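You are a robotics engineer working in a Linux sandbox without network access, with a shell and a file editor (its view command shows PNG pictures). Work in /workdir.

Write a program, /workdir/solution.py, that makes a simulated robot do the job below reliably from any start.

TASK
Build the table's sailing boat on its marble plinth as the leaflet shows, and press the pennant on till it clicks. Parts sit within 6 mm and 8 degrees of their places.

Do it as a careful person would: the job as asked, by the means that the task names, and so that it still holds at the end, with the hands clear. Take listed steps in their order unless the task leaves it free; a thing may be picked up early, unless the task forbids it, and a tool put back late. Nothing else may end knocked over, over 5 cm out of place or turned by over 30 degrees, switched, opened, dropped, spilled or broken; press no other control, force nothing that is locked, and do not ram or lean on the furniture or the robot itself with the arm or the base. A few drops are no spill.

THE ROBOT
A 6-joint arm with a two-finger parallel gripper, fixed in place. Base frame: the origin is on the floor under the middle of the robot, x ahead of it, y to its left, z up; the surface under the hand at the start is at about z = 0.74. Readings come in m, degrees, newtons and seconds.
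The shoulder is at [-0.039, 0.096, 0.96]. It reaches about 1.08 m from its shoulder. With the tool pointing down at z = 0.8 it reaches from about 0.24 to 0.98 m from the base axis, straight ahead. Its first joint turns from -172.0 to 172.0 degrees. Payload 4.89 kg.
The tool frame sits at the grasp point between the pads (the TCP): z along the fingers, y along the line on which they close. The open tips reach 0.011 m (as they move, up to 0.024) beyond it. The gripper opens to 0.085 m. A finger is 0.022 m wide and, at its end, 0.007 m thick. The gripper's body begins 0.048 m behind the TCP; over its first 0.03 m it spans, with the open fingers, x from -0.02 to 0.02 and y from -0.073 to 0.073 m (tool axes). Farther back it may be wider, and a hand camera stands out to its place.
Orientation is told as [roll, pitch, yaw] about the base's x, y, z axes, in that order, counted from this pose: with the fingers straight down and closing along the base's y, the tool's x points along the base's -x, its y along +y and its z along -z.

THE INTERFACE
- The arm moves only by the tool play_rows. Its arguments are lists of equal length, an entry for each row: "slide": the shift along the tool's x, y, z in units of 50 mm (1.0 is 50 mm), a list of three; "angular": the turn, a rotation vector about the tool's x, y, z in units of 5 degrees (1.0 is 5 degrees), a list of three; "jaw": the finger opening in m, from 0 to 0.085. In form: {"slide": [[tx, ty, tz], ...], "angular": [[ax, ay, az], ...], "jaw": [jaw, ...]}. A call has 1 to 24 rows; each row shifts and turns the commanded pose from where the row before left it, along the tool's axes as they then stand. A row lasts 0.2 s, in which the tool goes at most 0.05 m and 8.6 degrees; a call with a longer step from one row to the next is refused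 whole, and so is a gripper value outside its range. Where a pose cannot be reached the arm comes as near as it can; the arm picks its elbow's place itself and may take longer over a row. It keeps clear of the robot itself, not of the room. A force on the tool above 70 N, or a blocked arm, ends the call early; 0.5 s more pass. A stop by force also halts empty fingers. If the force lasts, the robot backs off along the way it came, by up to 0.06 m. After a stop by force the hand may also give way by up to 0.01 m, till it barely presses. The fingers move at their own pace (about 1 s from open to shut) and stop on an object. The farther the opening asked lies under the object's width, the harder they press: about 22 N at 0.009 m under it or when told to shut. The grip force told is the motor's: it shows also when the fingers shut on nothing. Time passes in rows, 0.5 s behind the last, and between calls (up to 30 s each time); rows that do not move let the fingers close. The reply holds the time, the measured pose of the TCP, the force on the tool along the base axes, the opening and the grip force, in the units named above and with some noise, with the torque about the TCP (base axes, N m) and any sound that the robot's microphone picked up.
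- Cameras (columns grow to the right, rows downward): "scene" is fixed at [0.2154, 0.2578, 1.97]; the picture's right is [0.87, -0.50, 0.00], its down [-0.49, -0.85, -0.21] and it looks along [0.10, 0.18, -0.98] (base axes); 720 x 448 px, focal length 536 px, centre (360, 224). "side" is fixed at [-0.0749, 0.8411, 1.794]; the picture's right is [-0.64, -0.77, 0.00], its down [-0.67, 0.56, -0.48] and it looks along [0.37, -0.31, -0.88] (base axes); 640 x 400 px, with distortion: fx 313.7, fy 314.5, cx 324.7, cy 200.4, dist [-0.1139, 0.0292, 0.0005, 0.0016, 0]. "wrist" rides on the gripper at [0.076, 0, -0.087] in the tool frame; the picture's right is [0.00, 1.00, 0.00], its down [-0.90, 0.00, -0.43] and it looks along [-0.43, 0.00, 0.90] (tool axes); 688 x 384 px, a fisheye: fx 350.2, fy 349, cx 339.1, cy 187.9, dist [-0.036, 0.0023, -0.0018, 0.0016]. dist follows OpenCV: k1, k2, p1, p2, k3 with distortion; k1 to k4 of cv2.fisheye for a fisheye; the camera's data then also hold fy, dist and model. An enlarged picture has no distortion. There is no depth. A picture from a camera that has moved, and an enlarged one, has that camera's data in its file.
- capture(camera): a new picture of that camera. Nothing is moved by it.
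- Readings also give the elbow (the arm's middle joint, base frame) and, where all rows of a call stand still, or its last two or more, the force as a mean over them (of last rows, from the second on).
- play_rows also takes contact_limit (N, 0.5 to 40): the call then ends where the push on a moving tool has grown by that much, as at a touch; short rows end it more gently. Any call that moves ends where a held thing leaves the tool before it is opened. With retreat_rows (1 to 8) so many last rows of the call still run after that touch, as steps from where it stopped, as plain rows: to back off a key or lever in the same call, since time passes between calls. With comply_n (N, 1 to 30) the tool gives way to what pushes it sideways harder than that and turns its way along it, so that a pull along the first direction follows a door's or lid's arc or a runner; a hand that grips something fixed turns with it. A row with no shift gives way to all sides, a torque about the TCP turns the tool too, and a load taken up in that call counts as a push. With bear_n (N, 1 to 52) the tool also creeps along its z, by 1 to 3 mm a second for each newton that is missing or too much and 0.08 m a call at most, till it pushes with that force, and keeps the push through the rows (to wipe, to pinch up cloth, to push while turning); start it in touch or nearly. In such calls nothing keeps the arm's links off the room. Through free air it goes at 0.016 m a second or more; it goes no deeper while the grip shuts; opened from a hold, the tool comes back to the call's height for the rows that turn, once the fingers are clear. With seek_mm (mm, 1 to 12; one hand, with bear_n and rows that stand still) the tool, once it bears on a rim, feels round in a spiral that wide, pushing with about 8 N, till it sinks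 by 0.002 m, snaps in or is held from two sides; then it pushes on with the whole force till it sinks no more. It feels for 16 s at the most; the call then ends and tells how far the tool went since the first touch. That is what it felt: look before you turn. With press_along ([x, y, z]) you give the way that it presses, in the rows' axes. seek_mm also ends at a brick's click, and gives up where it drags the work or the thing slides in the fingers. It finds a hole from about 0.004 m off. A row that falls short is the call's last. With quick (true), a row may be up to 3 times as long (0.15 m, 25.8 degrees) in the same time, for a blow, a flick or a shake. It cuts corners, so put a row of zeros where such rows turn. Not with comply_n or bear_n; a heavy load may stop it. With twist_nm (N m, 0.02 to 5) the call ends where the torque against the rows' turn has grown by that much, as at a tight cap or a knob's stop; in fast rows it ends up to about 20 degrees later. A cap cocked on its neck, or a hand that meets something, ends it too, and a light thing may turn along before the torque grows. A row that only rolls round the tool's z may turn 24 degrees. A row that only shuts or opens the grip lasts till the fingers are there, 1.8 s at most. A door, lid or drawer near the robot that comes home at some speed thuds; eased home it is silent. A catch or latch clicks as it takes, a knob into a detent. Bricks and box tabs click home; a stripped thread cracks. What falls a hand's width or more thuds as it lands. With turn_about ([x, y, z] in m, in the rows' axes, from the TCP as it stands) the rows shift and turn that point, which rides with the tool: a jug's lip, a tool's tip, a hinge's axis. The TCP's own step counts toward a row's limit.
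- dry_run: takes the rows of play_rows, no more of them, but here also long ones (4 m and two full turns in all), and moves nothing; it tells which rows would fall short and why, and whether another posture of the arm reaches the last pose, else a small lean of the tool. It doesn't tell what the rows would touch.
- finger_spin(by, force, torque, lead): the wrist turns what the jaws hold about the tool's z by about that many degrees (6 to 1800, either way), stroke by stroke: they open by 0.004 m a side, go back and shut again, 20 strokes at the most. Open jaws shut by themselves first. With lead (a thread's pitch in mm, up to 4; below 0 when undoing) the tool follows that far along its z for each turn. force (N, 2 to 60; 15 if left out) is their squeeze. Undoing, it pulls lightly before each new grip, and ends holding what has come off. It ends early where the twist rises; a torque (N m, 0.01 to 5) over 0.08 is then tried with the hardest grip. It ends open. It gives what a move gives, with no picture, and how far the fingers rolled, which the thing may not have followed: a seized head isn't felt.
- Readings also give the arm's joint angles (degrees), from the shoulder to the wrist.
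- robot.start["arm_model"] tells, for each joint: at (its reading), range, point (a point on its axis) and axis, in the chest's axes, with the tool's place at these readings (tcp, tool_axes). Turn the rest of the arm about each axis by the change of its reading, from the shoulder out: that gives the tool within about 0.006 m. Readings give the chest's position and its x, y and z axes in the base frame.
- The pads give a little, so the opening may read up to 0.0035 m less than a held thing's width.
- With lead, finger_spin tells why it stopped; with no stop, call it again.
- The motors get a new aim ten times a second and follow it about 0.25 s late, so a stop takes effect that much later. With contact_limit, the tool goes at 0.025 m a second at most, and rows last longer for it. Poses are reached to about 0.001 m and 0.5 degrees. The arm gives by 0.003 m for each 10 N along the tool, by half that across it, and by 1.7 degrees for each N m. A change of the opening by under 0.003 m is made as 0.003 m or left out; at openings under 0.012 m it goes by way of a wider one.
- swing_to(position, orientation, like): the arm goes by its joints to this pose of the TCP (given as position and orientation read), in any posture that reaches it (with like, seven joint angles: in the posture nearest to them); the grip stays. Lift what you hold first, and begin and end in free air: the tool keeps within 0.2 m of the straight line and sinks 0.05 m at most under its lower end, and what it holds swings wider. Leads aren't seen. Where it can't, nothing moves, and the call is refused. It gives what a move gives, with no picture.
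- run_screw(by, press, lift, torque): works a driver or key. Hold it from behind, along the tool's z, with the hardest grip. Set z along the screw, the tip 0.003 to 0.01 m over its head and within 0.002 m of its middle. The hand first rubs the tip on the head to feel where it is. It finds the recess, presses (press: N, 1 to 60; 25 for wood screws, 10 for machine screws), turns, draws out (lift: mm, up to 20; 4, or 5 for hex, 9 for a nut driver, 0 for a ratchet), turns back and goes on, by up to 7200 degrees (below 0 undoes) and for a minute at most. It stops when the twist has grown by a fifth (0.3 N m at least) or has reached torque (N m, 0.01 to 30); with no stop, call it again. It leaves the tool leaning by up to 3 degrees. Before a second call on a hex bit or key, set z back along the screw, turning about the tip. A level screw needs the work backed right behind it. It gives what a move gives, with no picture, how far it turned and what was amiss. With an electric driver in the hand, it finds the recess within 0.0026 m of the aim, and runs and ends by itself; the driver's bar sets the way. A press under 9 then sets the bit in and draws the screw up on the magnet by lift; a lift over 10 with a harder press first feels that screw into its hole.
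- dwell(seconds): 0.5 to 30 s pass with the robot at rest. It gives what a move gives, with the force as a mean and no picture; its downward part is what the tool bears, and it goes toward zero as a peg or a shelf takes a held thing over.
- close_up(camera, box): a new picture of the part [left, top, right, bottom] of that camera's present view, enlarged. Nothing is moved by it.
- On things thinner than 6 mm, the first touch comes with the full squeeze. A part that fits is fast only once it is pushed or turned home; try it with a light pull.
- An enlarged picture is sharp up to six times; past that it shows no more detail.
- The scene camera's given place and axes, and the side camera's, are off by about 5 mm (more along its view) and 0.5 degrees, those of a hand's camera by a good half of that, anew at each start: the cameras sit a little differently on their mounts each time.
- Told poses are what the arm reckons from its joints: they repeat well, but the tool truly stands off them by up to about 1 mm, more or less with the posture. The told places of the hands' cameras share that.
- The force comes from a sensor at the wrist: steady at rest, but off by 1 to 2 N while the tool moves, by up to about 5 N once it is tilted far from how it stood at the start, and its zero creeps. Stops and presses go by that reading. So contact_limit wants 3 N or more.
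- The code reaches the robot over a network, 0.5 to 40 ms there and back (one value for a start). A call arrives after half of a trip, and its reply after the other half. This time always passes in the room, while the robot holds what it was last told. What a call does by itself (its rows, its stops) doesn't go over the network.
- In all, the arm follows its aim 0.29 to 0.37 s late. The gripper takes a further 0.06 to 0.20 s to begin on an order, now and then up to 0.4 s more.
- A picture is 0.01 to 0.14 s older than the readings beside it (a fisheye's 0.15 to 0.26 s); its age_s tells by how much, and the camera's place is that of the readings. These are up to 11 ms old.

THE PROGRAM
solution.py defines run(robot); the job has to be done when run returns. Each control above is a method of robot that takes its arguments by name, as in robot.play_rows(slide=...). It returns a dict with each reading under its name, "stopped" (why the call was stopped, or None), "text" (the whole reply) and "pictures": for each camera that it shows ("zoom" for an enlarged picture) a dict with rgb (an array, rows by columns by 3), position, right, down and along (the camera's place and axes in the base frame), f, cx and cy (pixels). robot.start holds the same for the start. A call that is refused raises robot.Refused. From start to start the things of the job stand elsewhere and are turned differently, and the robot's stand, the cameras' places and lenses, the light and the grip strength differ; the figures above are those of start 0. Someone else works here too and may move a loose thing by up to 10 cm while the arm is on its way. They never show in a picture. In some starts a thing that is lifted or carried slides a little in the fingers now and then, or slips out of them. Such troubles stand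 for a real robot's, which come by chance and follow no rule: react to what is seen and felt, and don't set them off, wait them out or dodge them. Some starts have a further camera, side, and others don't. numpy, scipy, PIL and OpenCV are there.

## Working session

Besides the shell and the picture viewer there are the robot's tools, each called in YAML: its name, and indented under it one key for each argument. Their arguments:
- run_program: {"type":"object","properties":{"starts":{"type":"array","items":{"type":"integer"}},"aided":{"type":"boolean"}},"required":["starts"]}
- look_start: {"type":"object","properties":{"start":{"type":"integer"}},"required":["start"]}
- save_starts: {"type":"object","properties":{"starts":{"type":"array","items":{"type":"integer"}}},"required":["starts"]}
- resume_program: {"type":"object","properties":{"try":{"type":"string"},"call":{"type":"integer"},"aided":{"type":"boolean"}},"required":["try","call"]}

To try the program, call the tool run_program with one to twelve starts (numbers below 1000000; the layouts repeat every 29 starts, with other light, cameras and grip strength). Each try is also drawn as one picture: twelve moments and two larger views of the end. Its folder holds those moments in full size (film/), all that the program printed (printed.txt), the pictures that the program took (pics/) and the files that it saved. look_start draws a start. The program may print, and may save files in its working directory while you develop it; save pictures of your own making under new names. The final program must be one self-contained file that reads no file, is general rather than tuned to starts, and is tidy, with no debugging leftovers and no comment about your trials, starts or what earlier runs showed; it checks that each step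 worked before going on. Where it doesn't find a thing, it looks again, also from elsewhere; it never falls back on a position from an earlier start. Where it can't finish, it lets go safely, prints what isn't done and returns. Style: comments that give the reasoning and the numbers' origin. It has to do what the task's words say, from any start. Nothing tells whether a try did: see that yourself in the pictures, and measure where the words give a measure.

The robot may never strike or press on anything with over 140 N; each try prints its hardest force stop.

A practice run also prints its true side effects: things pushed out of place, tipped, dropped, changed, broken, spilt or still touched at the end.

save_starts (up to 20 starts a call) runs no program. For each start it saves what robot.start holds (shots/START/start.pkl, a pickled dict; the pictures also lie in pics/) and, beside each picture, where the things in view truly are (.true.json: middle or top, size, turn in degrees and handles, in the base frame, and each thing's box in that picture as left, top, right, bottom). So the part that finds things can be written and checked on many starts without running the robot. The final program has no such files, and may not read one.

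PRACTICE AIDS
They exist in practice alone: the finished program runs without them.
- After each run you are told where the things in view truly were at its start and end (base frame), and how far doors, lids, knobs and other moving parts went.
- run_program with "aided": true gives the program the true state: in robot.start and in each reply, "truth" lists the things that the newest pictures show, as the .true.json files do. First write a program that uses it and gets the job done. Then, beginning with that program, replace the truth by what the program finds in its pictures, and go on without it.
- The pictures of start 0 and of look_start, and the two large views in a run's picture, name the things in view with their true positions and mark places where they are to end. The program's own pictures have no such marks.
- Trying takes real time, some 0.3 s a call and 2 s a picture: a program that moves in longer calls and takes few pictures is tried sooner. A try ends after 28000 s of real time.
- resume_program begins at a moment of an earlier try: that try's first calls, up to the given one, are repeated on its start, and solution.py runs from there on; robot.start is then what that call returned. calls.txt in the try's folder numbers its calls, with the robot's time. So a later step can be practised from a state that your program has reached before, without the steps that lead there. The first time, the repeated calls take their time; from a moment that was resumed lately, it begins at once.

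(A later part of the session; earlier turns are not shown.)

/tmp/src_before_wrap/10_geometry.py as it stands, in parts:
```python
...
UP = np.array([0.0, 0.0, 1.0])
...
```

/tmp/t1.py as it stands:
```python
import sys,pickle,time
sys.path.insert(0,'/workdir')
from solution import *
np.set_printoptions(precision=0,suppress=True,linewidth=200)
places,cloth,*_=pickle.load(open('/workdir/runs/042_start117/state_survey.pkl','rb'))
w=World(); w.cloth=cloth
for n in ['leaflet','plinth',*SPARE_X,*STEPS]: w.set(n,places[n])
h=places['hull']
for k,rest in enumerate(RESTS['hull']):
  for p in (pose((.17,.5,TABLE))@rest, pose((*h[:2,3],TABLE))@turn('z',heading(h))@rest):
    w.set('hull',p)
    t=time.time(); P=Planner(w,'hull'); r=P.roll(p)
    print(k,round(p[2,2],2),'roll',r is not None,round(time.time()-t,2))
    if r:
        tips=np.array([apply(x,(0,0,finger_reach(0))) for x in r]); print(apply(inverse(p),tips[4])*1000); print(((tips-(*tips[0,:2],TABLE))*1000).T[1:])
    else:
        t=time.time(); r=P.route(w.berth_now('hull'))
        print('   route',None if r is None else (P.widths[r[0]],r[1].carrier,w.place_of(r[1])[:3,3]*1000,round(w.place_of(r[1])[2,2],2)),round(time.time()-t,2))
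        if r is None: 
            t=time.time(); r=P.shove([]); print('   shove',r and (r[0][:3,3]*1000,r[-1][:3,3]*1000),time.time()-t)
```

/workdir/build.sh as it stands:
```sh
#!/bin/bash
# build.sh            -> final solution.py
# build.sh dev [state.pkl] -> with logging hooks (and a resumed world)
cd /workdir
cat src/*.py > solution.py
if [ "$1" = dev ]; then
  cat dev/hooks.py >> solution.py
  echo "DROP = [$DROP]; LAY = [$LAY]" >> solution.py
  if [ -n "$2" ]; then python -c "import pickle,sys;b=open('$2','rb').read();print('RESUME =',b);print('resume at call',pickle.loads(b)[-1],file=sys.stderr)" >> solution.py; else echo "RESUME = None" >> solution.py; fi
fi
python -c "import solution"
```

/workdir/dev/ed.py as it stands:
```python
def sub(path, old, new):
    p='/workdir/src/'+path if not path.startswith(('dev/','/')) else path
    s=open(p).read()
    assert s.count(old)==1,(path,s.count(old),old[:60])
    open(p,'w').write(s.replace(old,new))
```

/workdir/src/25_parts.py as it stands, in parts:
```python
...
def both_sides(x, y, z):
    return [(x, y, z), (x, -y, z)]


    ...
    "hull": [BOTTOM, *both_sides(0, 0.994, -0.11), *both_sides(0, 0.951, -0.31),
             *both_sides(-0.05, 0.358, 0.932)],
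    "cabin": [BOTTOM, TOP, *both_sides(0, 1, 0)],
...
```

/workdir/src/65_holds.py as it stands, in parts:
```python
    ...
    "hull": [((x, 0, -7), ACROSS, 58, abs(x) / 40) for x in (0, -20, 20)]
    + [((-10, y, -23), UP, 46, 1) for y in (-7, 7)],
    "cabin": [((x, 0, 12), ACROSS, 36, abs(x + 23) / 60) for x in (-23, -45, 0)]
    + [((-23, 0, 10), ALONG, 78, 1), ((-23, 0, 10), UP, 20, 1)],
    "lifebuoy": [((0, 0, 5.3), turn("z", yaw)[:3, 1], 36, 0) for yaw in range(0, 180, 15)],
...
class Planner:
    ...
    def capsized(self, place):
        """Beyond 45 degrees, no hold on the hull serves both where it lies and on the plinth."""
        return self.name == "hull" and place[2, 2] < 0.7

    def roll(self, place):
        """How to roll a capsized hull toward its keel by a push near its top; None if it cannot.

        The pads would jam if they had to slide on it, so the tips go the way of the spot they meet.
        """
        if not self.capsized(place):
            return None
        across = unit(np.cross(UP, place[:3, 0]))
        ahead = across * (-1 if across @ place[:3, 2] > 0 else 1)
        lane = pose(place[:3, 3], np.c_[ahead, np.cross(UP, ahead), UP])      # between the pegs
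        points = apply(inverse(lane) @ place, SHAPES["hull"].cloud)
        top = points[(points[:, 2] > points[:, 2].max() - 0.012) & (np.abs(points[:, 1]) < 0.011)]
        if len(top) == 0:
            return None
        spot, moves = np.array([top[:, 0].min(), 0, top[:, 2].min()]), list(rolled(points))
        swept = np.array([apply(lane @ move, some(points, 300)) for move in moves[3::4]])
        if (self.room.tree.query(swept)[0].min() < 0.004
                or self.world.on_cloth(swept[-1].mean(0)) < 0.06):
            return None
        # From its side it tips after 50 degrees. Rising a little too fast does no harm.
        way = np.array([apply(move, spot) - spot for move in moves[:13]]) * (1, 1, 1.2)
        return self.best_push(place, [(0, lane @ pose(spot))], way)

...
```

```bash
cd /workdir; cat src/70_eyes.py src/75_scout.py
```

```text
# --------------------------------------------------------------------------- taking pictures

SKY = TABLE + 0.22            # above the tallest mast in its block
FOLDED = (3, 95, 98, 90)      # joints two to five for a hand drawn in, 0.35 m over the table
WOODEN = [PAINT[paint] for paint in ("wood", "pine", "brass", "orange")]


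def some(points, count=40):
    """An even sample of a cloud."""
    return points[::max(1, len(points) // count)]


def cheapest(options, extra):
    """Of (cost, option) pairs, the option that is cheapest with its extra cost; or None.

    The extra costs take long to work out, so they are asked for only while they can matter.
    """
    best = np.inf, None
    for cost, option in sorted(options, key=itemgetter(0)):
        if cost >= best[0]:
            break
        best = min(best, (cost + extra(option), option), key=itemgetter(0))
    return best[1]


def plainly_seen(eye, points, screens, behind):
    """The share of the points that no screen hides, and that have no wood behind them."""
    rays = unit(points - eye)
    free = trace(eye, rays, screens)[0] > np.linalg.norm(points - eye, axis=1) - 0.002
    return float(np.mean(free & ~np.isin(trace(eye, rays, behind)[3], WOODEN)))


class Eyes:
    """Takes pictures, and brings the arm to where a camera sees what is wanted."""

    def __init__(self, arm, world):
        self.arm, self.world = arm, world
        self.lenses = arm.robot.start["pictures"]
        self.wrist_fix = np.eye(4)        # how the hand's camera sits off its told pose
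        self.scene = Picture(self.lenses["scene"])        # keeps the scene camera's true pose
        self.scene.hidden = arm_mask(self.scene, arm.joints)
        self.table_pixels = None
        self.outline_table(self.scene)

    def outline_table(self, picture):
        self.table_pixels = table_outline(picture)
        self.world.cloth = picture.at_height(self.table_pixels, TABLE)[:, :2].astype(np.float32)

    def from_above(self, data):
        picture = Picture(data, self.arm.tool, self.arm.width).seen_from(self.scene.camera)
        picture.hidden = arm_mask(picture, self.arm.joints)
        return picture

    def overview(self, new_outline=False):
        """A picture of the scene camera, in which all but the table top is masked."""
        self.arm.rest()
        picture = self.from_above(self.arm.robot.capture(camera="scene")["pictures"]["scene"])
        picture.hand += self.arm.carried(self.arm.tool)
        if new_outline:
            self.outline_table(picture)
        table = cv2.fillConvexPoly(np.zeros(picture.hidden.shape, np.uint8), self.table_pixels, 1)
        picture.hidden |= table == 0
        return picture

    def aside_poses(self):
        """Two poses that keep the arm out of the scene camera's way, the nearer one first."""
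        moments = cv2.moments(self.world.cloth)
        x, y = np.array([moments["m10"], moments["m01"]]) / moments["m00"] - SHOULDER[:2]
        now = self.arm.joints
        # The hand stands 15 degrees left of the upper arm, so it comes 60 degrees to either side.
        bases = np.degrees(np.arctan2(y, x)) + (-80, 45)
        bases = np.clip(bases, JOINT_LOW[0] + 1, JOINT_HIGH[0] - 1)
        return [posture([base, *FOLDED, np.clip(now[5], -160, 160)])[0]
                for base in sorted(bases, key=lambda base: abs(base - now[0]))]

    def enlarge(self, camera, pixels, border):
        """The data of an enlarged, square picture round some pixels of a camera's view."""
        size = np.array(self.lenses[camera]["rgb"].shape[1::-1])
        pixels = np.clip(pixels, 0, size)
        half = np.ptp(pixels, axis=0).max() / 2 + border
        half = np.clip(half, size.max() / 12, size.min() / 2 - 1)       # sixfold is the sharpest
        middle = np.clip((pixels.min(0) + pixels.max(0)) / 2, half + 0.5, size - half - 0.5)
        corners = np.r_[middle - half, middle + half].tolist()
        self.arm.rest()
        return self.arm.robot.close_up(camera=camera, box=corners)["pictures"]["zoom"]

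    def close_up(self, points, margin=0.01):
        """An enlarged picture from the hand of the points, as far as its camera sees them."""
        lens = self.lenses["wrist"]
        local = apply(inverse(self.arm.tool @ CAMERA), points)
        off_axis = np.arctan2(np.hypot(local[:, 0], local[:, 1]), local[:, 2])[:, None]
        pixels = unit(local[:, :2]) * lens["f"] * off_axis * (1 + lens["dist"][0] * off_axis ** 2)
        data = self.enlarge("wrist", pixels + (lens["cx"], lens["cy"]),
                            margin * lens["f"] / np.median(local[:, 2]))
        picture = Picture(data, self.arm.tool, self.arm.width)
        picture.cloth = self.world.cloth
        return picture.seen_from(picture.mount @ self.wrist_fix)

    def close_up_from_above(self, points):
        picture = self.from_above(self.enlarge("scene", self.scene.project(points), 15))
        picture.play = 0.002      # its pose was found at the table's level, and the arm errs too
        return picture

    def move(self, options, extra, gap, floor=TABLE):
        """Goes to the cheapest of some (cost, tool pose) pairs that leaves the given gap."""
        arm, room = self.arm, Room(self.world.bodies(), floor)
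        load = arm.load

        def free(joints):
            if arm.part:
                return room.gap(joints, arm.width, load) > gap
            return room.gap(joints, OPEN) > gap and room.finger_gap(joints, 0, OPEN) > gap / 3

        reachable = [(cost + 0.5 * travel(arm.joints, joints), (tool, joints))
                     for cost, tool in options if (joints := joints_for(tool)) is not None]
        best = cheapest(reachable, lambda option: extra(*option) if free(option[1]) else np.inf)
        if best is None:
            raise Trouble("the arm finds no place to look from")
        arm.go(room, best[0])

    def view(self, points, others, margin=0.01, headings=None, lean=0, floor=TABLE):
        """Goes to where the hand's camera sees the points past the other bodies, and looks.

        The look is to have one of the `headings`, and the hand about the given `lean`; the camera
        looks 25.5 degrees flatter than the hand leans.
        """
        middle = (points.min(0) + points.max(0)) / 2
        # The picture spans 31 degrees to each side, and the fingers reach 0.13 m past the camera.
        distance = max(0.19, 2.0 * (np.linalg.norm(points - middle, axis=1).max() + margin))
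        hand = hand_shape(round((self.arm.width if self.arm.part else OPEN) * 1000))
        options = []
        for yaw, tilt, more in product(range(0, 360, 15), (-15, 0, 15, 30), (0, 0.05, 0.12, 0.2)):
            astray = np.abs((yaw - np.array(headings or yaw) + 180) % 360 - 180).min()
            options.append(((astray + abs(tilt - lean)) / 40 + more / 0.1,
                            pose(middle) @ turn("z", yaw) @ turn("y", 180 - tilt)
                            @ pose(-apply(CAMERA, (0, 0, distance + more)))))

        def hidden(tool, _):
            eye = apply(tool, CAMERA[:3, 3])
            screens = [*others, (hand, tool), *self.arm.carried(tool)]
            return (5 - 4 * in_sight(eye, some(points), screens)
                    - plainly_seen(eye, some(points), [], others))

        self.move(options, hidden, 0.028, floor)
        picture = self.close_up(points, margin)
        picture.hand += self.arm.carried(self.arm.tool)
        return picture

    def view_berth(self, hover, mouth, carrier):
        """A picture from beside a berth, of the held part and of the hole or peg it is to meet.

        Right over the berth the part would hide the hole, and wood does not show before wood.
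        """
        arm, bodies = self.arm, self.world.bodies()
        hand, others = hand_shape(round(arm.width * 1000)), self.world.bodies([carrier])
        load = arm.load
        heights = apply(hover, load)[:, 2]
        foot = some(load[heights < heights.min() + 0.02])

        def unclear(tool, _):
            camera = tool @ CAMERA
            local = apply(inverse(camera), mouth)
            framed = np.mean(np.all(np.abs(local[:, :2]) < local[:, 2:] * (0.8, 0.5), axis=1))
            screens = [*others, (hand, tool), *arm.carried(tool)]
            return 0.3 * (2 - plainly_seen(camera[:3, 3], apply(tool, foot), [], bodies)
                          - framed * plainly_seen(camera[:3, 3], some(mouth), screens, others))

        self.move([(up + out, shifted(hover, out * turn("z", yaw)[:3, 0] + up * UP))
                   for up, out, yaw in product((0, 0.02, 0.05, 0.1, 0.16), (0.03, 0.05, 0.08, 0.12),
                                               range(0, 360, 30))], unclear, 0.012)
        return self.close_up(np.vstack([apply(arm.tool, load), mouth]))

    def view_held(self):
        """Pictures of the held part from both cameras.

        The hand's camera sees a flat part edge on, and cannot tell how far it has slid or swung
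        between the pads. So the hand leans aside till the scene camera sees the part's side.
        It stays well over the table, and each new call looks from a new angle.
        """
        arm, bodies, eye = self.arm, self.world.bodies(), self.scene.eye
        hand, load = hand_shape(round(arm.width * 1000)), some(arm.load, 80)

        def unclear(tool, joints):
            points = apply(tool, load)
            rays = unit(points - eye)
            middles, radii = arm_cover(joints)
            passes = np.linalg.norm(np.cross(middles - eye, rays[:, None]), axis=2)
            on_cloth = [cv2.pointPolygonTest(self.table_pixels, pixel, True) > 15
                        for pixel in self.scene.project(points).tolist()]
            share = np.mean(np.all(passes > radii, axis=1) & on_cloth)
            return 2 - (1.5 * share * plainly_seen(eye, points, [(hand, tool)], bodies)
                        + 0.5 * plainly_seen(apply(tool, CAMERA[:3, 3]), points, [], bodies))

        options = []
        for x, y, z, yaw, lean in product((-0.2, -0.1, 0, 0.1, 0.2), (-0.2, -0.1, 0, 0.1, 0.2),
                                          (0.16, 0.26), range(0, 360, 30), (-60, -45, 45, 60)):
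            tool = (pose(self.world.places["plinth"][:3, 3] + (x, y, z))
                    @ turn("z", yaw) @ turn("x", 180 + lean))
            if difference(tool, arm.tool)[1] > 40:
                edgewise = 1 - abs(tool[:3, 1] @ unit(tool[:3, 3] - eye))
                near_edge = max(0, 0.25 - self.world.on_cloth(tool[:3, 3]))
                options.append((edgewise + 5 * near_edge, tool))
        self.move(options, unclear, 0.025)
        points = apply(arm.tool, arm.load)
        return [self.close_up(points), self.close_up_from_above(points)]


# --------------------------------------------------------------------------- finding things

PRESENT = 0.15        # a thing scores 0.25 to 0.75 where it is, and under 0.15 elsewhere
LOOSE_PARTS = ("hull", "cabin", "lifebuoy", "rudder", "wheel")
ASLANT = (55, 125, 235, 305)      # headings, from the bow, that show a part's lean both ways


def yaw_step(shape):
    return 6 if shape.radius > 0.08 else 15


def lying(name, shift, yaw):
    """The spreads for a thing on a flat. A part may rock by 1 mm; the plinth and blocks cannot."""
    rise = 1.0 if name in STEPS else 0.05
    tilt = np.degrees(rise / 1000 / SHAPES[name].radius)
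    return spreads((shift, shift, rise / 2), (tilt, tilt, yaw))


def best_of(fits, enough=np.inf):
    """The best of some fits; the rest is not worked out once one is good enough."""
    best = None
    for one in fits:
        if best is None or one.merit > best.merit + 0.05:       # the earlier ones are likelier
            best = one
        if best.merit > enough:
            break
    return best


def right_way_round(best, twins):
    """Of a fit and those of its twins, the one that explains clearly the most borders.

    The least difference is a peg's hole, with 22 to 28 mm of border; half of that has to show.
    """
    return max([best, *twins], key=lambda one: one.proof + 0.012 * (one is best))


def name_plate(place, pictures):
    """How plainly the pictures show the plinth's name plate; below zero if it is not there.

    Even in deep shadow its ends stand out from the marble by 0.2; plain marble varies by 0.02.
    """
    def shade(picture, xs):
        spots = apply(place, box(xs, (-50.4,), (6, 10, 14)) / 1000)
        return np.median(tone(picture.sample(picture.project(spots)[None])[0]), axis=0)

    inner = np.arange(20, 33, 2)
    return sum(min(np.linalg.norm(shade(picture, end * inner) - shade(picture, end * (inner + 18)))
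                   for end in (-1, 1)) - 0.1
               for picture in pictures if unit(picture.eye - place[:3, 3]) @ place[:3, 1] < -0.4)


class Scout:
    """Finds the things, and keeps their places in the world up to date."""

    def __init__(self, eyes):
        self.eyes, self.arm, self.world = eyes, eyes.arm, eyes.world
        self.bow = None           # the way in which the plinth points

    def company(self, name):
        """A thing's shape with all that rides on it, and the other bodies."""
        return self.world.assembly(name), self.world.bodies(self.world.family(name))

    def candidates(self, picture, name, count=3):
        """The likeliest places of a thing in a wide picture, the best one first."""
        shape, others = self.company(name)
        evidence = Evidence(picture, others, shape.radius, picture.eye[2] - TABLE)
        found = []
        for pixel in evidence.spots(shape, 6):
            # A part that has fallen may lie on top of whatever is known to stand there.
            reach = evidence.picture.trace([pixel], others if name in STEPS else [])[0][0]
            flat = max(TABLE, picture.eye[2] + reach * evidence.picture.rays([pixel])[0, 2])
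            middle = flat + apply(RESTS[name][0], shape.middle)[2]
            x, y, _ = evidence.picture.at_height([pixel], middle)[0]
            found += evidence.search(shape, RESTS[name], np.array([x, y, flat]),
                                     0.6 * shape.radius, yaw_step(shape))
        if shape.radius < 0.08:
            return leading(found, shape, count, apart=180)
        fits = [fit([picture], shape, place, spreads((10, 10, 0.1), (0.01, 0.01, 5)), others, 0.016)
                for place in leading(found, shape, count)]
        fits.sort(key=lambda one: -one.support - evidence.presence(shape, one.place)[0])
        return [one.place for one in fits]

    def best_fit(self, name, pictures, evidences, found, spread):
        """Fits the leading guesses; returns the best fit, or None if none is borne out."""
        shape, others = self.company(name)

        def fitted(guess):
            return fit(pictures, shape, guess, spread, others, min(0.012, shape.radius / 6))

        def merit(one):
            presence = np.mean([evidence.presence(shape, one.place)[0] for evidence in evidences])
            # Glare, or wood behind wood, lowers the presence; a fine outline makes up for that.
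            total = one.support + presence
            return total - 2 * (not one.sound or (presence < PRESENT and total < 0.85))

        apart = 10 if name == "hull" else 25      # two of the hull's rests differ by 12 degrees
        best = max(map(fitted, leading(found, shape, 5, apart)), key=merit)
        best = right_way_round(best, [fitted(best.place @ twin) for twin in TWINS.get(name, [])])
        return best if merit(best) > 0 else None

    def identify(self, name, guess):
        """Looks at a likely place from close by: does the thing lie there, and how?"""
        shape, others = self.company(name)
        self.world.set(name, guess)
        points, spot = apply(guess, shape.cloud), apply(guess, shape.middle)
        pictures, evidences = [], []

        def look(*how):
            pictures.append(self.eyes.view(points, others, *how))
            distance = np.linalg.norm(spot - pictures[-1].eye)
            evidences.append(Evidence(pictures[-1], others, shape.radius, distance))

        look(0.03)
        ground = self.world.ground(spot + 0.005 * UP, self.world.family(name))
        found = evidences[0].search(shape, RESTS[name], ground, 0.03, yaw_step(shape))
        best = self.best_fit(name, pictures, evidences, found, lying(name, 5, 8))
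        if name in STEPS and (best.doubt > SOME_DOUBT if best else evidences[0].shows_paint(shape)):
            # It may lean on something or lie on it; a second side tells how high it is.
            look(0.04, [heading(pictures[0].camera) - 90 + side for side in (-110, 110)], 15)
            found = search_in_space(evidences, shape, spot + 0.015 * UP, 0.04)
            found += [(np.inf, best.place)] if best else []
            best = self.best_fit(name, pictures, evidences, found, spreads(6, 15)) or best
        if best:      # one view cannot tell the plinth's ends apart, but no push turns it round
            backward = name == "plinth" and best.place[:3, 0] @ self.bow < 0
            self.world.set(name, best.place @ turn("z", 180 * backward))
        return best is not None

    def wide_pictures(self):
        """Ever new pictures of the table: with the arm on either side, then from the hand."""
        for aside in self.eyes.aside_poses():
            self.arm.go(Room(self.world.bodies()), aside)
            yield self.eyes.overview()
        for x, y in product((0, -0.3, 0.3), (0, -0.2, 0.2)):
            patch = box((x - 0.13, x + 0.13), (y - 0.1, y + 0.1), (0,))
            points = apply(self.world.places["plinth"], patch)
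            yield self.eyes.view(points, self.world.bodies(), 0.04)

    def find(self, name, first=()):
        """Looks for a thing in the given pictures, then in new ones, till it is identified."""
        tried = []
        for picture in chain(first, self.wide_pictures()):
            for guess in self.candidates(picture, name):
                spot = apply(guess, SHAPES[name].middle)
                if sum(np.linalg.norm(spot - other) < 0.015 for other in tried) < 2:
                    tried.append(spot)
                    if self.identify(name, guess):
                        return
        raise Hopeless(f"the {name} is nowhere to be seen")

    def refit(self, name, pictures, width=0.004, rises=(0,), twins=()):
        """Fits a thing where it is thought to be, and notes its place if the fit is sound."""
        shape, place, others = SHAPES[name], self.world.places[name], self.world.bodies([name])
        if self.world.berths[name] and name != "hull":        # it can only rock in its hole
            swing = np.degrees(0.002 / min(shape.radius, 0.06))
            spread, frame = spreads((1, 1, 2 if len(rises) > 1 else 1), swing), place
        else:
            spread, frame = lying(name, 2, 3), None

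        def fits(guesses):
            return (fit(pictures, shape, guess, spread, others, width, frame) for guess in guesses)

        best = best_of(fits(shifted(place, rise * UP) for rise in rises), 0.45)
        best = right_way_round(best, fits(best.place @ twin for twin in twins))
        if best.sound:
            self.world.set(name, best.place)
        return best

    def measure(self, name, sides=1, width=0.004):
        """Refits a thing in new views. It may sit higher or lower on its peg than was thought."""
        place, others = self.world.places[name], self.world.bodies([name])
        points = apply(place, SHAPES[name].cloud)
        headings, pictures = [heading(place) + yaw for yaw in ASLANT], []
        for _ in range(sides):
            pictures.append(self.eyes.view(points, others, 0.012, headings, 15))
            used = heading(pictures[-1].camera) - 90
            headings = [one for one in headings if np.cos(np.radians(one - used)) < 0.1]
        rises = (0, 0.005, 0.01, -0.005, 0.016) if self.world.berths[name] else (0,)
        twins = TWINS[name] if name == "cabin" else ()        # it fits its peg either way round
        return self.refit(name, pictures, width, rises, twins).sound

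    def confirm(self, name):
        """Makes sure how a part stands. All else is aimed from the hull, so it gets two views."""
        if not self.measure(name, 2 if name == "hull" else 1):
            self.relocate(name)

    def relocate(self, name):
        """Finds a thing that a picture did not show as expected: first from two other sides."""
        if self.measure(name, 2, 0.008):
            return
        # It may have been moved together with what it rides on.
        base, stayed = name, self.world.places[name]
        while self.world.berths[base]:
            base = self.world.berths[base].carrier
        if base != name:
            if not self.measure(base, 2, 0.008):
                self.find(base)
            moved = difference(stayed, self.world.places[name])[0] > 0.002
            if moved and self.measure(name, 2, 0.008):
                return
        if not self.identify(name, stayed):
            self.find(name)

    def refresh(self):
        """Checks in an overview that nothing has been moved, and finds what has."""
        picture = self.eyes.overview()
        evidence = Evidence(picture, [(SHAPES["leaflet"], self.world.places["leaflet"])], 0.02, 1.0)
        loose = [name for name, berth in self.world.berths.items()
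                 if not berth and name != "leaflet"]
        for name in loose:
            shape, others = self.company(name)
            place = self.world.places[name]
            score, seen = evidence.presence(shape, place)
            seen *= in_sight(picture.eye, some(apply(place, shape.cloud)), others)
            if seen > 0.7 and score < PRESENT and not self.measure(name):
                self.find(name, [picture])

    def roughly(self, name, guess, picture, others):
        """A large thing's place to a few millimetres, before the hand's camera is calibrated."""
        shape, spot = SHAPES[name], guess[:3, 3]
        evidence = Evidence(picture, others, shape.radius, np.linalg.norm(spot - picture.eye))
        best = leading(evidence.search(shape, RESTS[name], spot, 0.04, yaw_step(shape)), shape, 1)
        return fit([picture], shape, best[0], lying(name, 8, 5), others, 0.012).place

    def look_into_block(self, guess):
        """Tells which block stands at a place, and which way round, by the parts that it holds."""
        plain = SHAPES["sail block"]
        others = self.world.bodies(SPARE_X)
        room_taken = apply(guess, box(*zip(plain.low, (*plain.high[:2], SKY - TABLE))))
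        outward = min((heading(guess) + yaw for yaw in (90, 270)),
                      key=lambda yaw: -turn("z", yaw)[:2, 0] @ guess[:2, 3])
        picture = self.eyes.view(room_taken, [], 0.02, [outward], 15, SKY)
        place = self.roughly("sail block", guess, picture, others)
        evidence = Evidence(picture, [*others, (plain, place)], 0.05,
                            np.linalg.norm(place[:3, 3] - picture.eye))

        def merit(option):
            return np.mean([evidence.presence(SHAPES[part], option[1] @ berth.offset, 4)[0]
                            for part, berth in STOWED.items() if berth.carrier == option[0]])

        *_, second, best = sorted(product(SPARE_X, (place, place @ turn("z", 180))), key=merit)
        if merit(best) - merit(second) < 0.2:         # the true one leads by 0.4 or more
            raise Trouble("a block is not where the overview showed it")
        return *best, picture

    def calibrate_wrist(self):
        """Finds how the hand's camera sits, and the plinth's exact place, from four sides."""
        shape, others = self.company("plinth")
        guess = self.world.places["plinth"]
        first = self.eyes.view(apply(guess, shape.cloud), others, 0.03)
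        place = self.roughly("plinth", guess, first, others)
        points = apply(place, shape.cloud)
        pictures = [self.eyes.view(points, others, 0.015, [heading(place) + yaw], lean)
                    for yaw, lean in ((60, 15), (120, -15), (240, 15), (300, -15))]
        # The task gives about 3 mm and 0.3 degrees for the camera, and 1 mm for the arm.
        fix, plinth = calibrate(pictures, [(shape, place)], spreads(3, 0.4), lying("plinth", 6, 2))
        if plinth.support < 0.6:      # views that agree bear out 0.85 of the outline or more
            raise Trouble("the views of the plinth do not agree")
        self.eyes.wrist_fix = fix
        # The name plate and the thick peg tell the bow from the stern.
        either = [fit(pictures, shape, place, spreads(0.2, 0.05), others, 0.001)
                  for place in (plinth.place, plinth.place @ turn("z", 180))]
        place = max(either, key=lambda one: one.proof + name_plate(one.place, pictures)).place
        self.world.set("plinth", place)
        self.bow = place[:3, 0]

    def survey(self, aside):
        """Finds everything on the table. The hand stays high till the masts are known."""
        world, eyes = self.world, self.eyes
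        self.arm.go(Room(world.bodies(), SKY), aside)
        world.places.clear()
        world.berths.clear()
        overview = eyes.overview(new_outline=True)
        for name in ("leaflet", "plinth", *SPARE_X, "hull"):
            world.set(name, self.candidates(overview, name)[0])
        rough = dict(world.places)

        blocks = [self.look_into_block(rough[name]) for name in SPARE_X]
        if blocks[0][0] == blocks[1][0]:
            raise Trouble("the two blocks cannot be told apart")
        for block, place, _ in blocks:
            world.set(block, place)
        for part, berth in STOWED.items():
            world.settle(part, berth)
        self.calibrate_wrist()
        for block, place, picture in blocks:      # read anew, from where the camera truly was
            top = apply(place, SHAPES[block].high * UP)
            pixel, picture = picture.project(top), picture.seen_from(picture.mount @ eyes.wrist_fix)
            world.set(block, shifted(place, picture.at_height([pixel], top[2])[0] - top))
            for name in world.family(block):
                self.refit(name, [picture], 0.008)

        # The plinth and the blocks are now known well enough to tell how the scene camera hangs.
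        anchors = [(SHAPES[name], world.places[name]) for name in ("plinth", *SPARE_X)]
        overview.mount = shifted(overview.camera, (world.places["plinth"] - rough["plinth"])[:3, 3])
        calibrate([overview], anchors, spreads(15, 0.7))
        eyes.scene.camera = overview.camera
        for name in ("leaflet", *LOOSE_PARTS):
            world.set(name, self.candidates(overview, name)[0])
        for name in LOOSE_PARTS:
            self.find(name, [overview])
```

```bash
cd /workdir; cat src/00_head.py src/50_room.py src/55_arm.py src/30_hand.py
```

```text
"""Builds the sailing boat on its plinth in the leaflet's order, and presses the pennant home.

Each thing on the table has a small painted model. The scene camera tells roughly where the things
lie. The hand's camera, calibrated on the plinth, then fits the models' outlines to about half a
millimetre, which the tenons need: they have 0.3 mm of play on each side and a 0.9 mm chamfer.

Every step of the leaflet goes the same way:
  1. Choose a hold that has room both where the part lies and where it has to go. If there is
     none, the part is set down on the way and taken anew, or first pushed out of its corner.
  2. Look at the part once more, grip it and weigh it.
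  3. Look at the held part and its hole or peg in one picture, and lower it by feel.
  4. Let go, and measure how it sits. A part that has slipped or been moved is looked for again.
"""

import copy
from collections import namedtuple
from functools import cached_property, lru_cache
from heapq import heappop, heappush
from itertools import chain, islice, product
from operator import itemgetter

import cv2
import numpy as np
from scipy.ndimage import gaussian_filter1d
from scipy.spatial import ConvexHull, cKDTree
from scipy.spatial.transform import Rotation

# --------------------------------------------------------------------------- keeping clear

FAR = 0.04        # gaps wider than this need not be known


def hand_gap(points, jaw, not_for_tips=None):
    """How near points, given in the tool frame, come to the hand."""
    middles, halves = (array.astype(np.float32) for array in hand_boxes(round(jaw * 1000)))
    x, y, z = points.T
    near = ((z < 0.024 + FAR) & (z > -0.15 - FAR) & (np.abs(x - 0.023) < 0.081 + FAR)
            & (np.abs(y) < 0.074 + FAR))
    points = points[near]
    points[:, 1] = np.abs(points[:, 1])
    outside = np.maximum(np.abs(points[:, None] - middles) - halves, 0)
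    squares = np.einsum("pbk,pbk->pb", outside, outside)
    if not_for_tips is not None:
        squares[not_for_tips[near], :TIP_BOXES] = 1
    return float((np.sqrt(squares.min(0, initial=1)) - BOX_DOUBT).min())


def box_heights(tools, jaw):
    """The height of the lowest corner of each of the hand's boxes, for one or many tool poses."""
    middles, halves = hand_boxes(round(jaw * 1000))
    up = tools[..., 2, :3].copy()
    up[..., 1] = -np.abs(up[..., 1])
    return tools[..., 2, 3:] + up @ middles.T - np.abs(up) @ halves.T - BOX_DOUBT


class Room:
    """The free space above a floor and round some bodies, for an arm with a given hand."""

    def __init__(self, bodies, floor=TABLE):
        points = np.vstack([np.zeros(3), *[apply(place, shape.cloud) for shape, place in bodies]])
        self.points, self.floor = points.astype(np.float32), floor
        self.tree = cKDTree(points, balanced_tree=False, compact_nodes=False)

    def gap(self, joints, jaw, load=None, support=None):
        """The least gap left by the arm, the hand, and a load given as points in the tool frame.

        The fingertips have to come very near to what a part stands on. If the height of that
        support is given, it is for the caller to keep them above it.
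        """
        tool, links = posture(joints)
        balls, radii = arm_balls(links)
        frame = tool.astype(np.float32)
        gaps = [FAR, hand_gap((self.points - frame[:3, 3]) @ frame[:3, :3], jaw,
                              support and self.points[:, 2] < support + 0.001)]
        away = np.minimum(self.tree.query(balls, distance_upper_bound=0.11)[0], balls[:, 2] - TABLE)
        gaps.append((away - radii).min())
        # The camera stands out far enough to meet the forearm.
        lens = apply(tool, CAMERA[:3, 3])
        gaps.append(np.linalg.norm(balls[:sum(LINK_BALLS[:5])] - lens, axis=1).min() - 0.08)
        gaps.append(box_heights(tool, jaw)[TIP_BOXES if support else 0:].min() - self.floor)
        if load is not None:
            points = apply(tool, load)
            gaps += [self.tree.query(points, distance_upper_bound=FAR)[0].min() - 0.001,
                     points[:, 2].min() - self.floor]
        return min(gaps)

    def finger_gap(self, joints, first, second):
        """The least gap while empty fingers go from one opening to another."""
        return min(self.gap(joints, jaw) for jaw in np.linspace(first, second, 5))

    def path(self, start, goal, jaw, load=None):
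        """Tool poses, a row apart, that lead from one posture to another; or None."""
        rows = self.plain_path(start, goal, jaw, load)
        if rows is None:
            out, back = (self.way_out(joints, jaw, load) for joints in (start, goal))
            if out and back:
                middle = self.plain_path(joints_for(out[-1]), joints_for(back[-1]), jaw, load)
                rows = middle and out + middle + back[::-1]
        return rows

    def way_out(self, joints, jaw, load):
        """Tool poses that lead from under or between things into the open; None if there is no way.

        The search spreads where there is most room, in steps too short to jump over anything.
        """
        tool, gap = posture(joints)[0], self.gap(joints, jaw, load)
        least = min(gap - 0.0005, 0.001)
        trails, queue = {(0, 0, 0): [tool]}, [(0.0, gap, (0, 0, 0))]
        while queue and len(trails) < 5000:
            _, gap, cell = heappop(queue)
            if gap > 0.02:
                return trails[cell]
            for step in (*np.eye(3, dtype=int), *-np.eye(3, dtype=int)):
                near = tuple(cell + step)
                if near not in trails:
                    trails[near] = trails[cell] + [shifted(tool, 0.004 * np.array(near))]
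                    joints = joints_for(trails[near][-1])
                    if joints is not None and (gap := self.gap(joints, jaw, load)) > least:
                        onward = np.linalg.norm(near) + near[2]       # outward and upward first
                        heappush(queue, (-gap - 0.0001 * onward, gap, near))
        return None

    def plain_path(self, start, goal, jaw, load):
        """A way that is straight in the joints, if need be between postures right above its ends.

        Near an end it may be as tight as the end itself is.
        """
        ends = [(posture(joints)[0], self.gap(joints, jaw, load)) for joints in (start, goal)]
        lever = 0.12 if load is None else max(0.12, np.linalg.norm(load, axis=1).max())

        def apart(first, second):
            shift, swing = difference(first, second)
            return shift + np.radians(swing) * lever

        @lru_cache(maxsize=None)
        def leg(first, second, straight, margin):
            corners, change = (posture(first)[0], posture(second)[0]), np.subtract(second, first)

            def pose_at(share):
                return between(*corners, share) if straight else posture(first + change * share)[0]

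            rows, share, tool, joints = [], 0.0, corners[0], first
            while share < 1 and first != second:
                gap = self.gap(joints, jaw, load)
                funnels = [own - 0.001 + min(0.08, 8 * margin) * apart(tool, end)
                           for end, own in ends]
                if gap < min(margin, *funnels):
                    return None
                # Rows are shorter where it is tight, and within their 0.05 m and 8.6 degrees.
                probe, stride = pose_at(share + 0.01), 2.2 * max(gap, 0.002) ** 1.15
                shift, swing = difference(tool, probe)
                pace = max(shift / 0.043, swing / 7.5, apart(tool, probe) / stride)
                share = min(1.0, share + 0.01 / max(pace, 1e-6))
                tool = pose_at(share)
                joints = joints_for(tool) if straight else first + change * share
                if joints is None:
                    return None
                rows.append(tool)
            return rows + rows[-1:]       # a rest keeps the corner sharp

        ways = [[(tuple(first), tuple(second), straight) for first, second, straight
                 in ((start, out, True), (out, back, False), (back, goal, True))]
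                for out, back in product(lifted(start), lifted(goal))]
        ways.sort(key=lambda way: sum(travel(first, second) for first, second, _ in way))
        for margin, way in product((0.025, 0.012, 0.005), ways):
            if all(leg(*one, margin) is not None for one in (way[-1], *way)):
                return [row for one in way for row in leg(*one, margin)][:-1] or [ends[1][0]]
        return None


def travel(first, second):
    """Roughly how many metres the hand goes from one posture to another."""
    levers = 0.6, 0.6, 0.45, 0.25, 0.25, 0.12       # about how far the hand is from each joint
    return float(np.linalg.norm(np.radians(np.subtract(second, first)) * levers))


def lifted(joints):
    """A posture, and others above it or behind its tool, drawn in where they are out of reach."""
    tool = posture(joints)[0]
    upright = pose(tool[:3, 3]) @ tipping(tool[:3, 2], -UP) @ pose(rotation=tool[:3, :3])
    inward = unit((SHOULDER - tool[:3, 3]) * (1, 1, 0))
    wanted = [shifted(tool, height * UP) for height in (0.04, 0.09, 0.16, 0.25)]
    wanted += [tool @ pose((0, 0, -0.08)), shifted(tool, 0.1 * inward + 0.04 * UP)]
    wanted += [shifted(upright, height * UP) for height in (0.15, 0.3)]
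    found = [joints]
    for one in wanted:
        options = (joints_for(shifted(one, inward * way)) for way in np.arange(0, 0.4, 0.03))
        found += islice((option for option in options if option is not None), 1)
    return found


# --------------------------------------------------------------------------- driving the arm

OPEN = 0.085
EMPTY = 0.0012        # a smaller opening holds nothing: the thinnest piece of the kit has 2 mm


class Trouble(Exception):
    """A step did not work out; whoever catches this looks again and tries anew."""


class Hopeless(Exception):
    """There is nothing left to try."""


class Arm:
    """Turns poses into rows. Rows add up on the commanded pose, so `aim` keeps track of that."""

    def __init__(self, robot):
        self.robot = robot
        self.reply = robot.start
        self.aim = self.tool
        self.jaw = min(self.width, OPEN)
        self.still = True
        self.clicked = False
        self.part = None          # the name of the part that it holds
        self.hold = None          # the tool's pose in that part's frame

    @property
    def tool(self):
        """The measured pose of the TCP."""
        rotation = Rotation.from_euler("xyz", self.reply["orientation"], degrees=True).as_matrix()
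        return pose(self.reply["position"], rotation * (-1, 1, -1))

    @property
    def joints(self):
        return np.delete(self.reply["joint angles"], 2)       # the third reading is no joint

    @property
    def width(self):
        return max(0.0, self.reply["grip_width"])

    @property
    def held_place(self):
        return self.tool @ inverse(self.hold)

    @property
    def load(self):
        """The held part's points in the tool frame, if there is one."""
        return apply(inverse(self.hold), SHAPES[self.part].cloud) if self.part else None

    def carried(self, tool):
        """The held part as a body, with the tool at the given pose."""
        return [(SHAPES[self.part], tool @ inverse(self.hold))] if self.part else []

    def check_held(self):
        if self.part and (self.width < EMPTY or "left the tool" in self.reply["text"]):
            name, self.part = self.part, None
            raise Trouble(f"the {name} has slipped out of the fingers")

    def note(self, reply):
        self.reply = reply
        self.clicked |= "snap" in reply["text"] or "click" in reply["text"]

    def play(self, poses, **options):
        """Goes through the poses, a row each. Returns why it stopped early, or None."""
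        rows = []
        for last, one in zip([self.aim, *poses], poses):        # a row takes 0.05 m and 8.6 degrees
            shift, swing = difference(last, one)
            count = int(max(shift / 0.049, swing / 8.4)) + 1
            rows += [between(last, one, (k + 1) / count) for k in range(count)]
        for begin in range(0, len(rows), 24):
            chunk = [self.aim, *rows[begin:begin + 24]]
            steps = np.array([as_step(inverse(a) @ b) for a, b in zip(chunk, chunk[1:])])
            self.note(self.robot.play_rows(slide=(steps[:, :3] / 0.05).tolist(),
                                           angular=(np.degrees(steps[:, 3:]) / 5).tolist(),
                                           jaw=[float(self.jaw)] * len(steps), **options))
            self.aim, self.still = chunk[-1], False
            fell_short = "out of reach" in self.reply["text"]
            if stopped := self.reply["stopped"] or (fell_short and "fell short"):
                # A touch leaves the commanded turn as it was; other stops take the measured one.
                touch = "on the row's line" in stopped and not np.any(np.abs(steps[:, 3:]) > 1e-4)
                self.aim = pose(self.tool[:3, 3], (self.aim if touch else self.tool)[:3, :3])
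                return stopped
        return None

    def straight(self, target, row=0.02, **options):
        """Goes straight to a commanded pose, in rows of at most the given length."""
        shift, swing = difference(self.aim, target)
        count = int(max(shift / row, swing / min(7.0, row * 500))) + 1
        poses = [between(self.aim, target, (k + 1) / count) for k in range(count)]
        return self.play(poses, **options)

    def slide(self, shift, row=0.02, **options):
        return self.straight(shifted(self.aim, shift), row, **options)

    def reach(self, target, row=0.01, within=0.0003, point=(0, 0, 0)):
        """Brings the measured pose to the target, making up for the play in the joints.

        Turns are only reached to 0.5 degrees, which is 1.7 mm at the main mast's foot. So what
        is left of them is made up for by a shift, at the point of the tool frame that matters.
        """
        self.straight(target, row)
        spot = pose(point)
        for _ in range(4):
            error = as_step(inverse(self.tool @ spot) @ target @ spot)
            error[3:] *= np.degrees(np.linalg.norm(error[3:])) > 0.6
            if np.linalg.norm(error[:3]) < within and not error[3:].any():
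                break
            self.straight(self.aim @ spot @ nudge(0.9 * error) @ inverse(spot), row)

    def go(self, room, target, opening=OPEN):
        """Goes to a pose by a free way.

        A way that is free for open fingers need not be free for shut ones, so empty fingers take
        their new opening at rest, at the end that has more room.
        """
        goal, change = joints_for(target), not self.part and opening != self.jaw
        if goal is None:
            raise Trouble("a pose is out of reach")
        if change and (room.finger_gap(self.joints, self.width, opening)
                       > room.finger_gap(goal, self.width, opening)):
            self.grip(opening)
        # `aim` drifts off the true commanded pose. A measured turn is good to 0.5 degrees only,
        # so it counts half.
        self.aim = pose(self.tool[:3, 3], between(self.aim, self.tool, 0.5)[:3, :3])
        rows = room.path(self.joints, goal, self.width, self.load)
        if not rows:
            raise Trouble("there is no free way for the arm")
        stopped = self.play(rows)
        self.check_held()
        if stopped:
            raise Trouble(f"the arm {stopped}")
        if change and opening != self.jaw:
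            self.grip(opening)

    def grip(self, opening):
        self.jaw = float(np.clip(opening, 0, OPEN))
        self.play([self.aim])

    def rest(self):
        """Lets the arm come to rest, since a picture is up to 0.26 s older than its readings."""
        if not self.still:
            self.feel()

    def feel(self):
        """The force on the tool at rest. Its zero depends on the tilt, so only changes count."""
        self.note(self.robot.dwell(seconds=0.5))
        self.still = True
        return np.array(self.reply["mean force"])


# --------------------------------------------------------------------------- the hand and the arm

def finger_reach(jaw):
    """How far the tips stand beyond the TCP. They swing on links, from 0.011 m when open to
    0.024 m when shut, and an arc of radius 0.057 m passes through these two figures."""
    sine = jaw / 2 / 0.057 - 0.096
    return 0.024 - 0.057 * (1 - np.sqrt(1 - sine ** 2))


@lru_cache(maxsize=None)
def hand_shape(jaw_mm):
    """The hand as its camera sees it, a little too large, to mask what it hides."""
    half, tip = jaw_mm / 2, finger_reach(jaw_mm / 1000) * 1000
    solids = [box((-39, 39), (-40, 40), (-140, -62))]
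    finger = [box((-12.5, 12.5), (half - 0.5, half + 9), (tip - 40, tip + 1.5)),
              np.vstack([box((-15, 15), (half + 4, half + 14), (tip - 20,)),
                         box((-16, 16), (half - 2, half + 32), (tip - 58, tip - 40))]),
              np.vstack([box((-21, 21), (half - 2, half + 14), (tip - 46, tip - 34)),
                         box((-21, 21), (4, 22), (-85, -70))]),
              np.vstack([box((-15, 15), (half + 15, half + 33), (tip - 58, tip - 42)),
                         box((-15, 15), (30, 70), (-100, -80))])]
    solids += [points * (1, side, 1) for side in (-1, 1) for points in finger]
    return Shape([(points, "hand") for points in solids])
```

```bash
cd /workdir/dev; cat > /tmp/e1.py <<'E'
from ed import sub
sub('65_holds.py', '''    + [((-10, y, -23), UP, 46, 1) for y in (-7, 7)],
''', '''    + [((-10, y, -23), UP, 46, 1) for y in (-7, 7)]
    + [((-10, 5.6 * side, -23), (0, 0.713 * side, 0.701), 65.6, 1) for side in (-1, 1)],
''')
sub('65_holds.py', '''        """How to roll a capsized hull toward its keel by a push near its top; None if it cannot.
''', '''        """How to roll a hull from its side onto its keel by a push near its top; None if it cannot.
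''')
sub('65_holds.py', '''        if not self.capsized(place):
            return None
        across''', '''        if not self.capsized(place) or place[2, 2] < -0.5:        # keel up, it sheds the fingers
            return None
        across''')
sub('25_parts.py', '''*both_sides(-0.05, 0.358, 0.932)],''', '''*both_sides(-0.045, 0.29, 0.956)],''')
E
PYTHONPATH=.:$PYTHONPATH python /tmp/e1.py; cd ..; ./build.sh; python /tmp/t1.py; grep -a "hull" runs/047_start12*/printed.txt | tail -5; cat src/20_shapes.py | sed -n 60,144p
```

```text
0 1.0 roll False 0.38
   route (np.float64(0.058), 'plinth', array([506., 420., 816.]), np.float64(1.0)) 1.23
0 1.0 roll False 0.0
   route (np.float64(0.058), 'plinth', array([506., 420., 816.]), np.float64(1.0)) 0.02
1 0.11 roll True 0.02
[  0. -21.   1.]
[[  0.  -4.  -8. -12. -16. -21. -25. -30. -35. -40. -45. -50. -55. -60. -65.]
 [ 47.  47.  47.  49.  51.  53.  55.  56.  58.  59.  60.  61.  61.  60.  59.]]
1 0.11 roll False 0.01
   route (np.float64(0.046), None, array([168., 524., 770.]), np.float64(0.11)) 0.7
2 0.11 roll True 0.02
[ 0. 21.  1.]
[[ 0.  4.  8. 12. 17. 21. 26. 30. 35. 40. 45. 50. 55. 60. 65.]
 [48. 48. 48. 50. 52. 54. 55. 57. 58. 60. 61. 61. 61. 60. 59.]]
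2 0.11 roll False 0.01
   route (np.float64(0.046), None, array([168., 494., 770.]), np.float64(0.11)) 0.7
3 0.31 roll True 0.02
[  0. -22.   0.]
[[  0.  -4.  -8. -13. -17. -22. -27. -32. -37. -42. -47. -52. -57. -62. -66.]
 [ 51.  51.  51.  53.  55.  56.  57.  59.  59.  59.  59.  58.  56.  54.  52.]]
3 0.31 roll False 0.01
   route (np.float64(0.046), None, array([168., 524., 770.]), np.float64(0.11)) 0.64
4 0.31 roll True 0.02
[ 0. 20.  1.]
[[ 0.  4.  8. 12. 17. 22. 26. 31. 36. 41. 46. 51. 56. 61. 65.]
 [50. 50. 50. 52. 53. 55. 56. 58. 58. 59. 59. 58. 57. 55. 52.]]
4 0.31 roll False 0.01
   route (np.float64(0.046), None, array([168., 494., 770.]), np.float64(0.11)) 0.7
5 -0.96 roll False 0.0
   route None 1.01
   shove (array([  7., 440., 767.]), array([ 60., 460., 767.])) 1.8090050220489502
5 -0.96 roll False 0.0
   route None 1.06
   shove (array([440., 565., 767.]), array([496., 565., 767.])) 1.793372392654419
6 -0.96 roll False 0.0
   route None 1.04
   shove (array([343., 437., 769.]), array([290., 457., 769.])) 1.8379473686218262
6 -0.96 roll False 0.0
   route None 1.02
   shove (array([689., 324., 769.]), array([661., 372., 769.])) 1.6391808986663818
runs/047_start126/printed.txt:Trying again, as no hold suited the hull as it lay.
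runs/047_start126/printed.txt:Trying again, as no hold suited the hull as it lay.
runs/047_start126/printed.txt:Trying again, as no hold suited the hull as it lay.
runs/047_start126/printed.txt:Trying again, as no hold suited the hull as it lay.
runs/047_start126/printed.txt:Not done, as the hull would not go in its place. Not in place: hull, cabin, lifebuoy, wheel, rudder, mizzen, jib, main sail, pennant.


def round_hole(x, z, radius):
    return lathe([(z + 0.01, radius), (z + 0.04, radius)], x)


class Shape:
    """Painted convex solids, with what is needed to cast rays and to draw outlines."""

    def __init__(self, solids):
        corners, planes, edges, self.first_plane = [], [], [], []
        corner_count = plane_count = 0
        for number, (points, _) in enumerate(solids):
            hull = ConvexHull(points / 1000)
            _, kept, face = np.unique(np.round(hull.equations, 5) + 0.0, axis=0,
                                      return_index=True, return_inverse=True)
            face = face.ravel() + plane_count
            for one, triangle in enumerate(hull.simplices):
                for opposite, other in enumerate(hull.neighbors[one]):
                    if face[one] < face[other]:
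                        ends = np.delete(triangle, opposite) + corner_count
                        edges.append((*ends, face[one], face[other], number))
            self.first_plane.append(plane_count)
            corners.append(hull.points)
            planes.append(hull.equations[kept])
            corner_count += len(points)
            plane_count += len(kept)
        self.solids = corners
        self.first_corner = np.cumsum([0] + [len(points) for points in corners[:-1]])
        self.corners = np.vstack(corners)
        self.planes = np.vstack(planes)
        self.edges = np.array(edges)
        self.paints = np.array([PAINT[paint] for _, paint in solids])
        self.low, self.high = self.corners.min(0), self.corners.max(0)
        self.middle = (self.low + self.high) / 2
        self.radius = float(np.linalg.norm(self.corners - self.middle, axis=1).max())

    def cast(self, origin, rays):
        """For unit rays in the shape's frame: how far each goes, and which solid it meets."""
        reach, solid = np.full(len(rays), np.inf), np.zeros(len(rays), int)
        to_middle = self.middle - origin
        near = np.flatnonzero(to_middle @ to_middle - (rays @ to_middle) ** 2 < self.radius ** 2)
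        gap = -(self.planes[:, :3] @ origin + self.planes[:, 3])
        for begin in range(0, len(near), 2000):
            chosen = near[begin:begin + 2000]
            slope = rays[chosen] @ self.planes[:, :3].T
            slope[slope == 0] = 1e-12
            meets = gap / slope
            enter = np.maximum.reduceat(np.where(slope < 0, meets, -np.inf), self.first_plane, 1)
            leave = np.minimum.reduceat(np.where(slope > 0, meets, np.inf), self.first_plane, 1)
            enter[(enter >= leave) | (enter < 0)] = np.inf
            reach[chosen], solid[chosen] = enter.min(1), enter.argmin(1)
        return reach, solid

    def rim(self, eye):
        """The edges that bound each solid as seen from a point in the shape's frame."""
        facing = self.planes[:, :3] @ eye + self.planes[:, 3] > 0
        return self.edges[facing[self.edges[:, 2]] != facing[self.edges[:, 3]]]

    def resting(self, down):
        """The pose on z = 0 in which the given direction of the shape points down."""
        rotation = tipping(down, -UP)
        x, y, _ = apply(rotation, self.middle)
        return shifted(rotation, (-x, -y, -apply(rotation, self.corners)[:, 2].min()))

    @cached_property
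    def cloud(self):
        """Points on the outside, about 3 mm apart (more on large things), for clearances."""
        return self.surface(max(0.003, self.radius / 35))

    @cached_property
    def fine_cloud(self):
        return self.surface(max(0.001, self.radius / 130))

    def surface(self, spacing):
        found = []
        for points in self.solids:
            for a, b, c in points[ConvexHull(points).simplices]:
                steps = int(np.linalg.norm([b - a, c - a, c - b], axis=1).max() / spacing) + 1
                i, j = np.triu_indices(steps + 1)
                found.append(a + np.outer(i, b - a) / steps + np.outer(j - i, c - a) / steps)
        found = np.vstack(found)
        return found[np.unique(np.round(found / spacing), axis=0, return_index=True)[1]]
```

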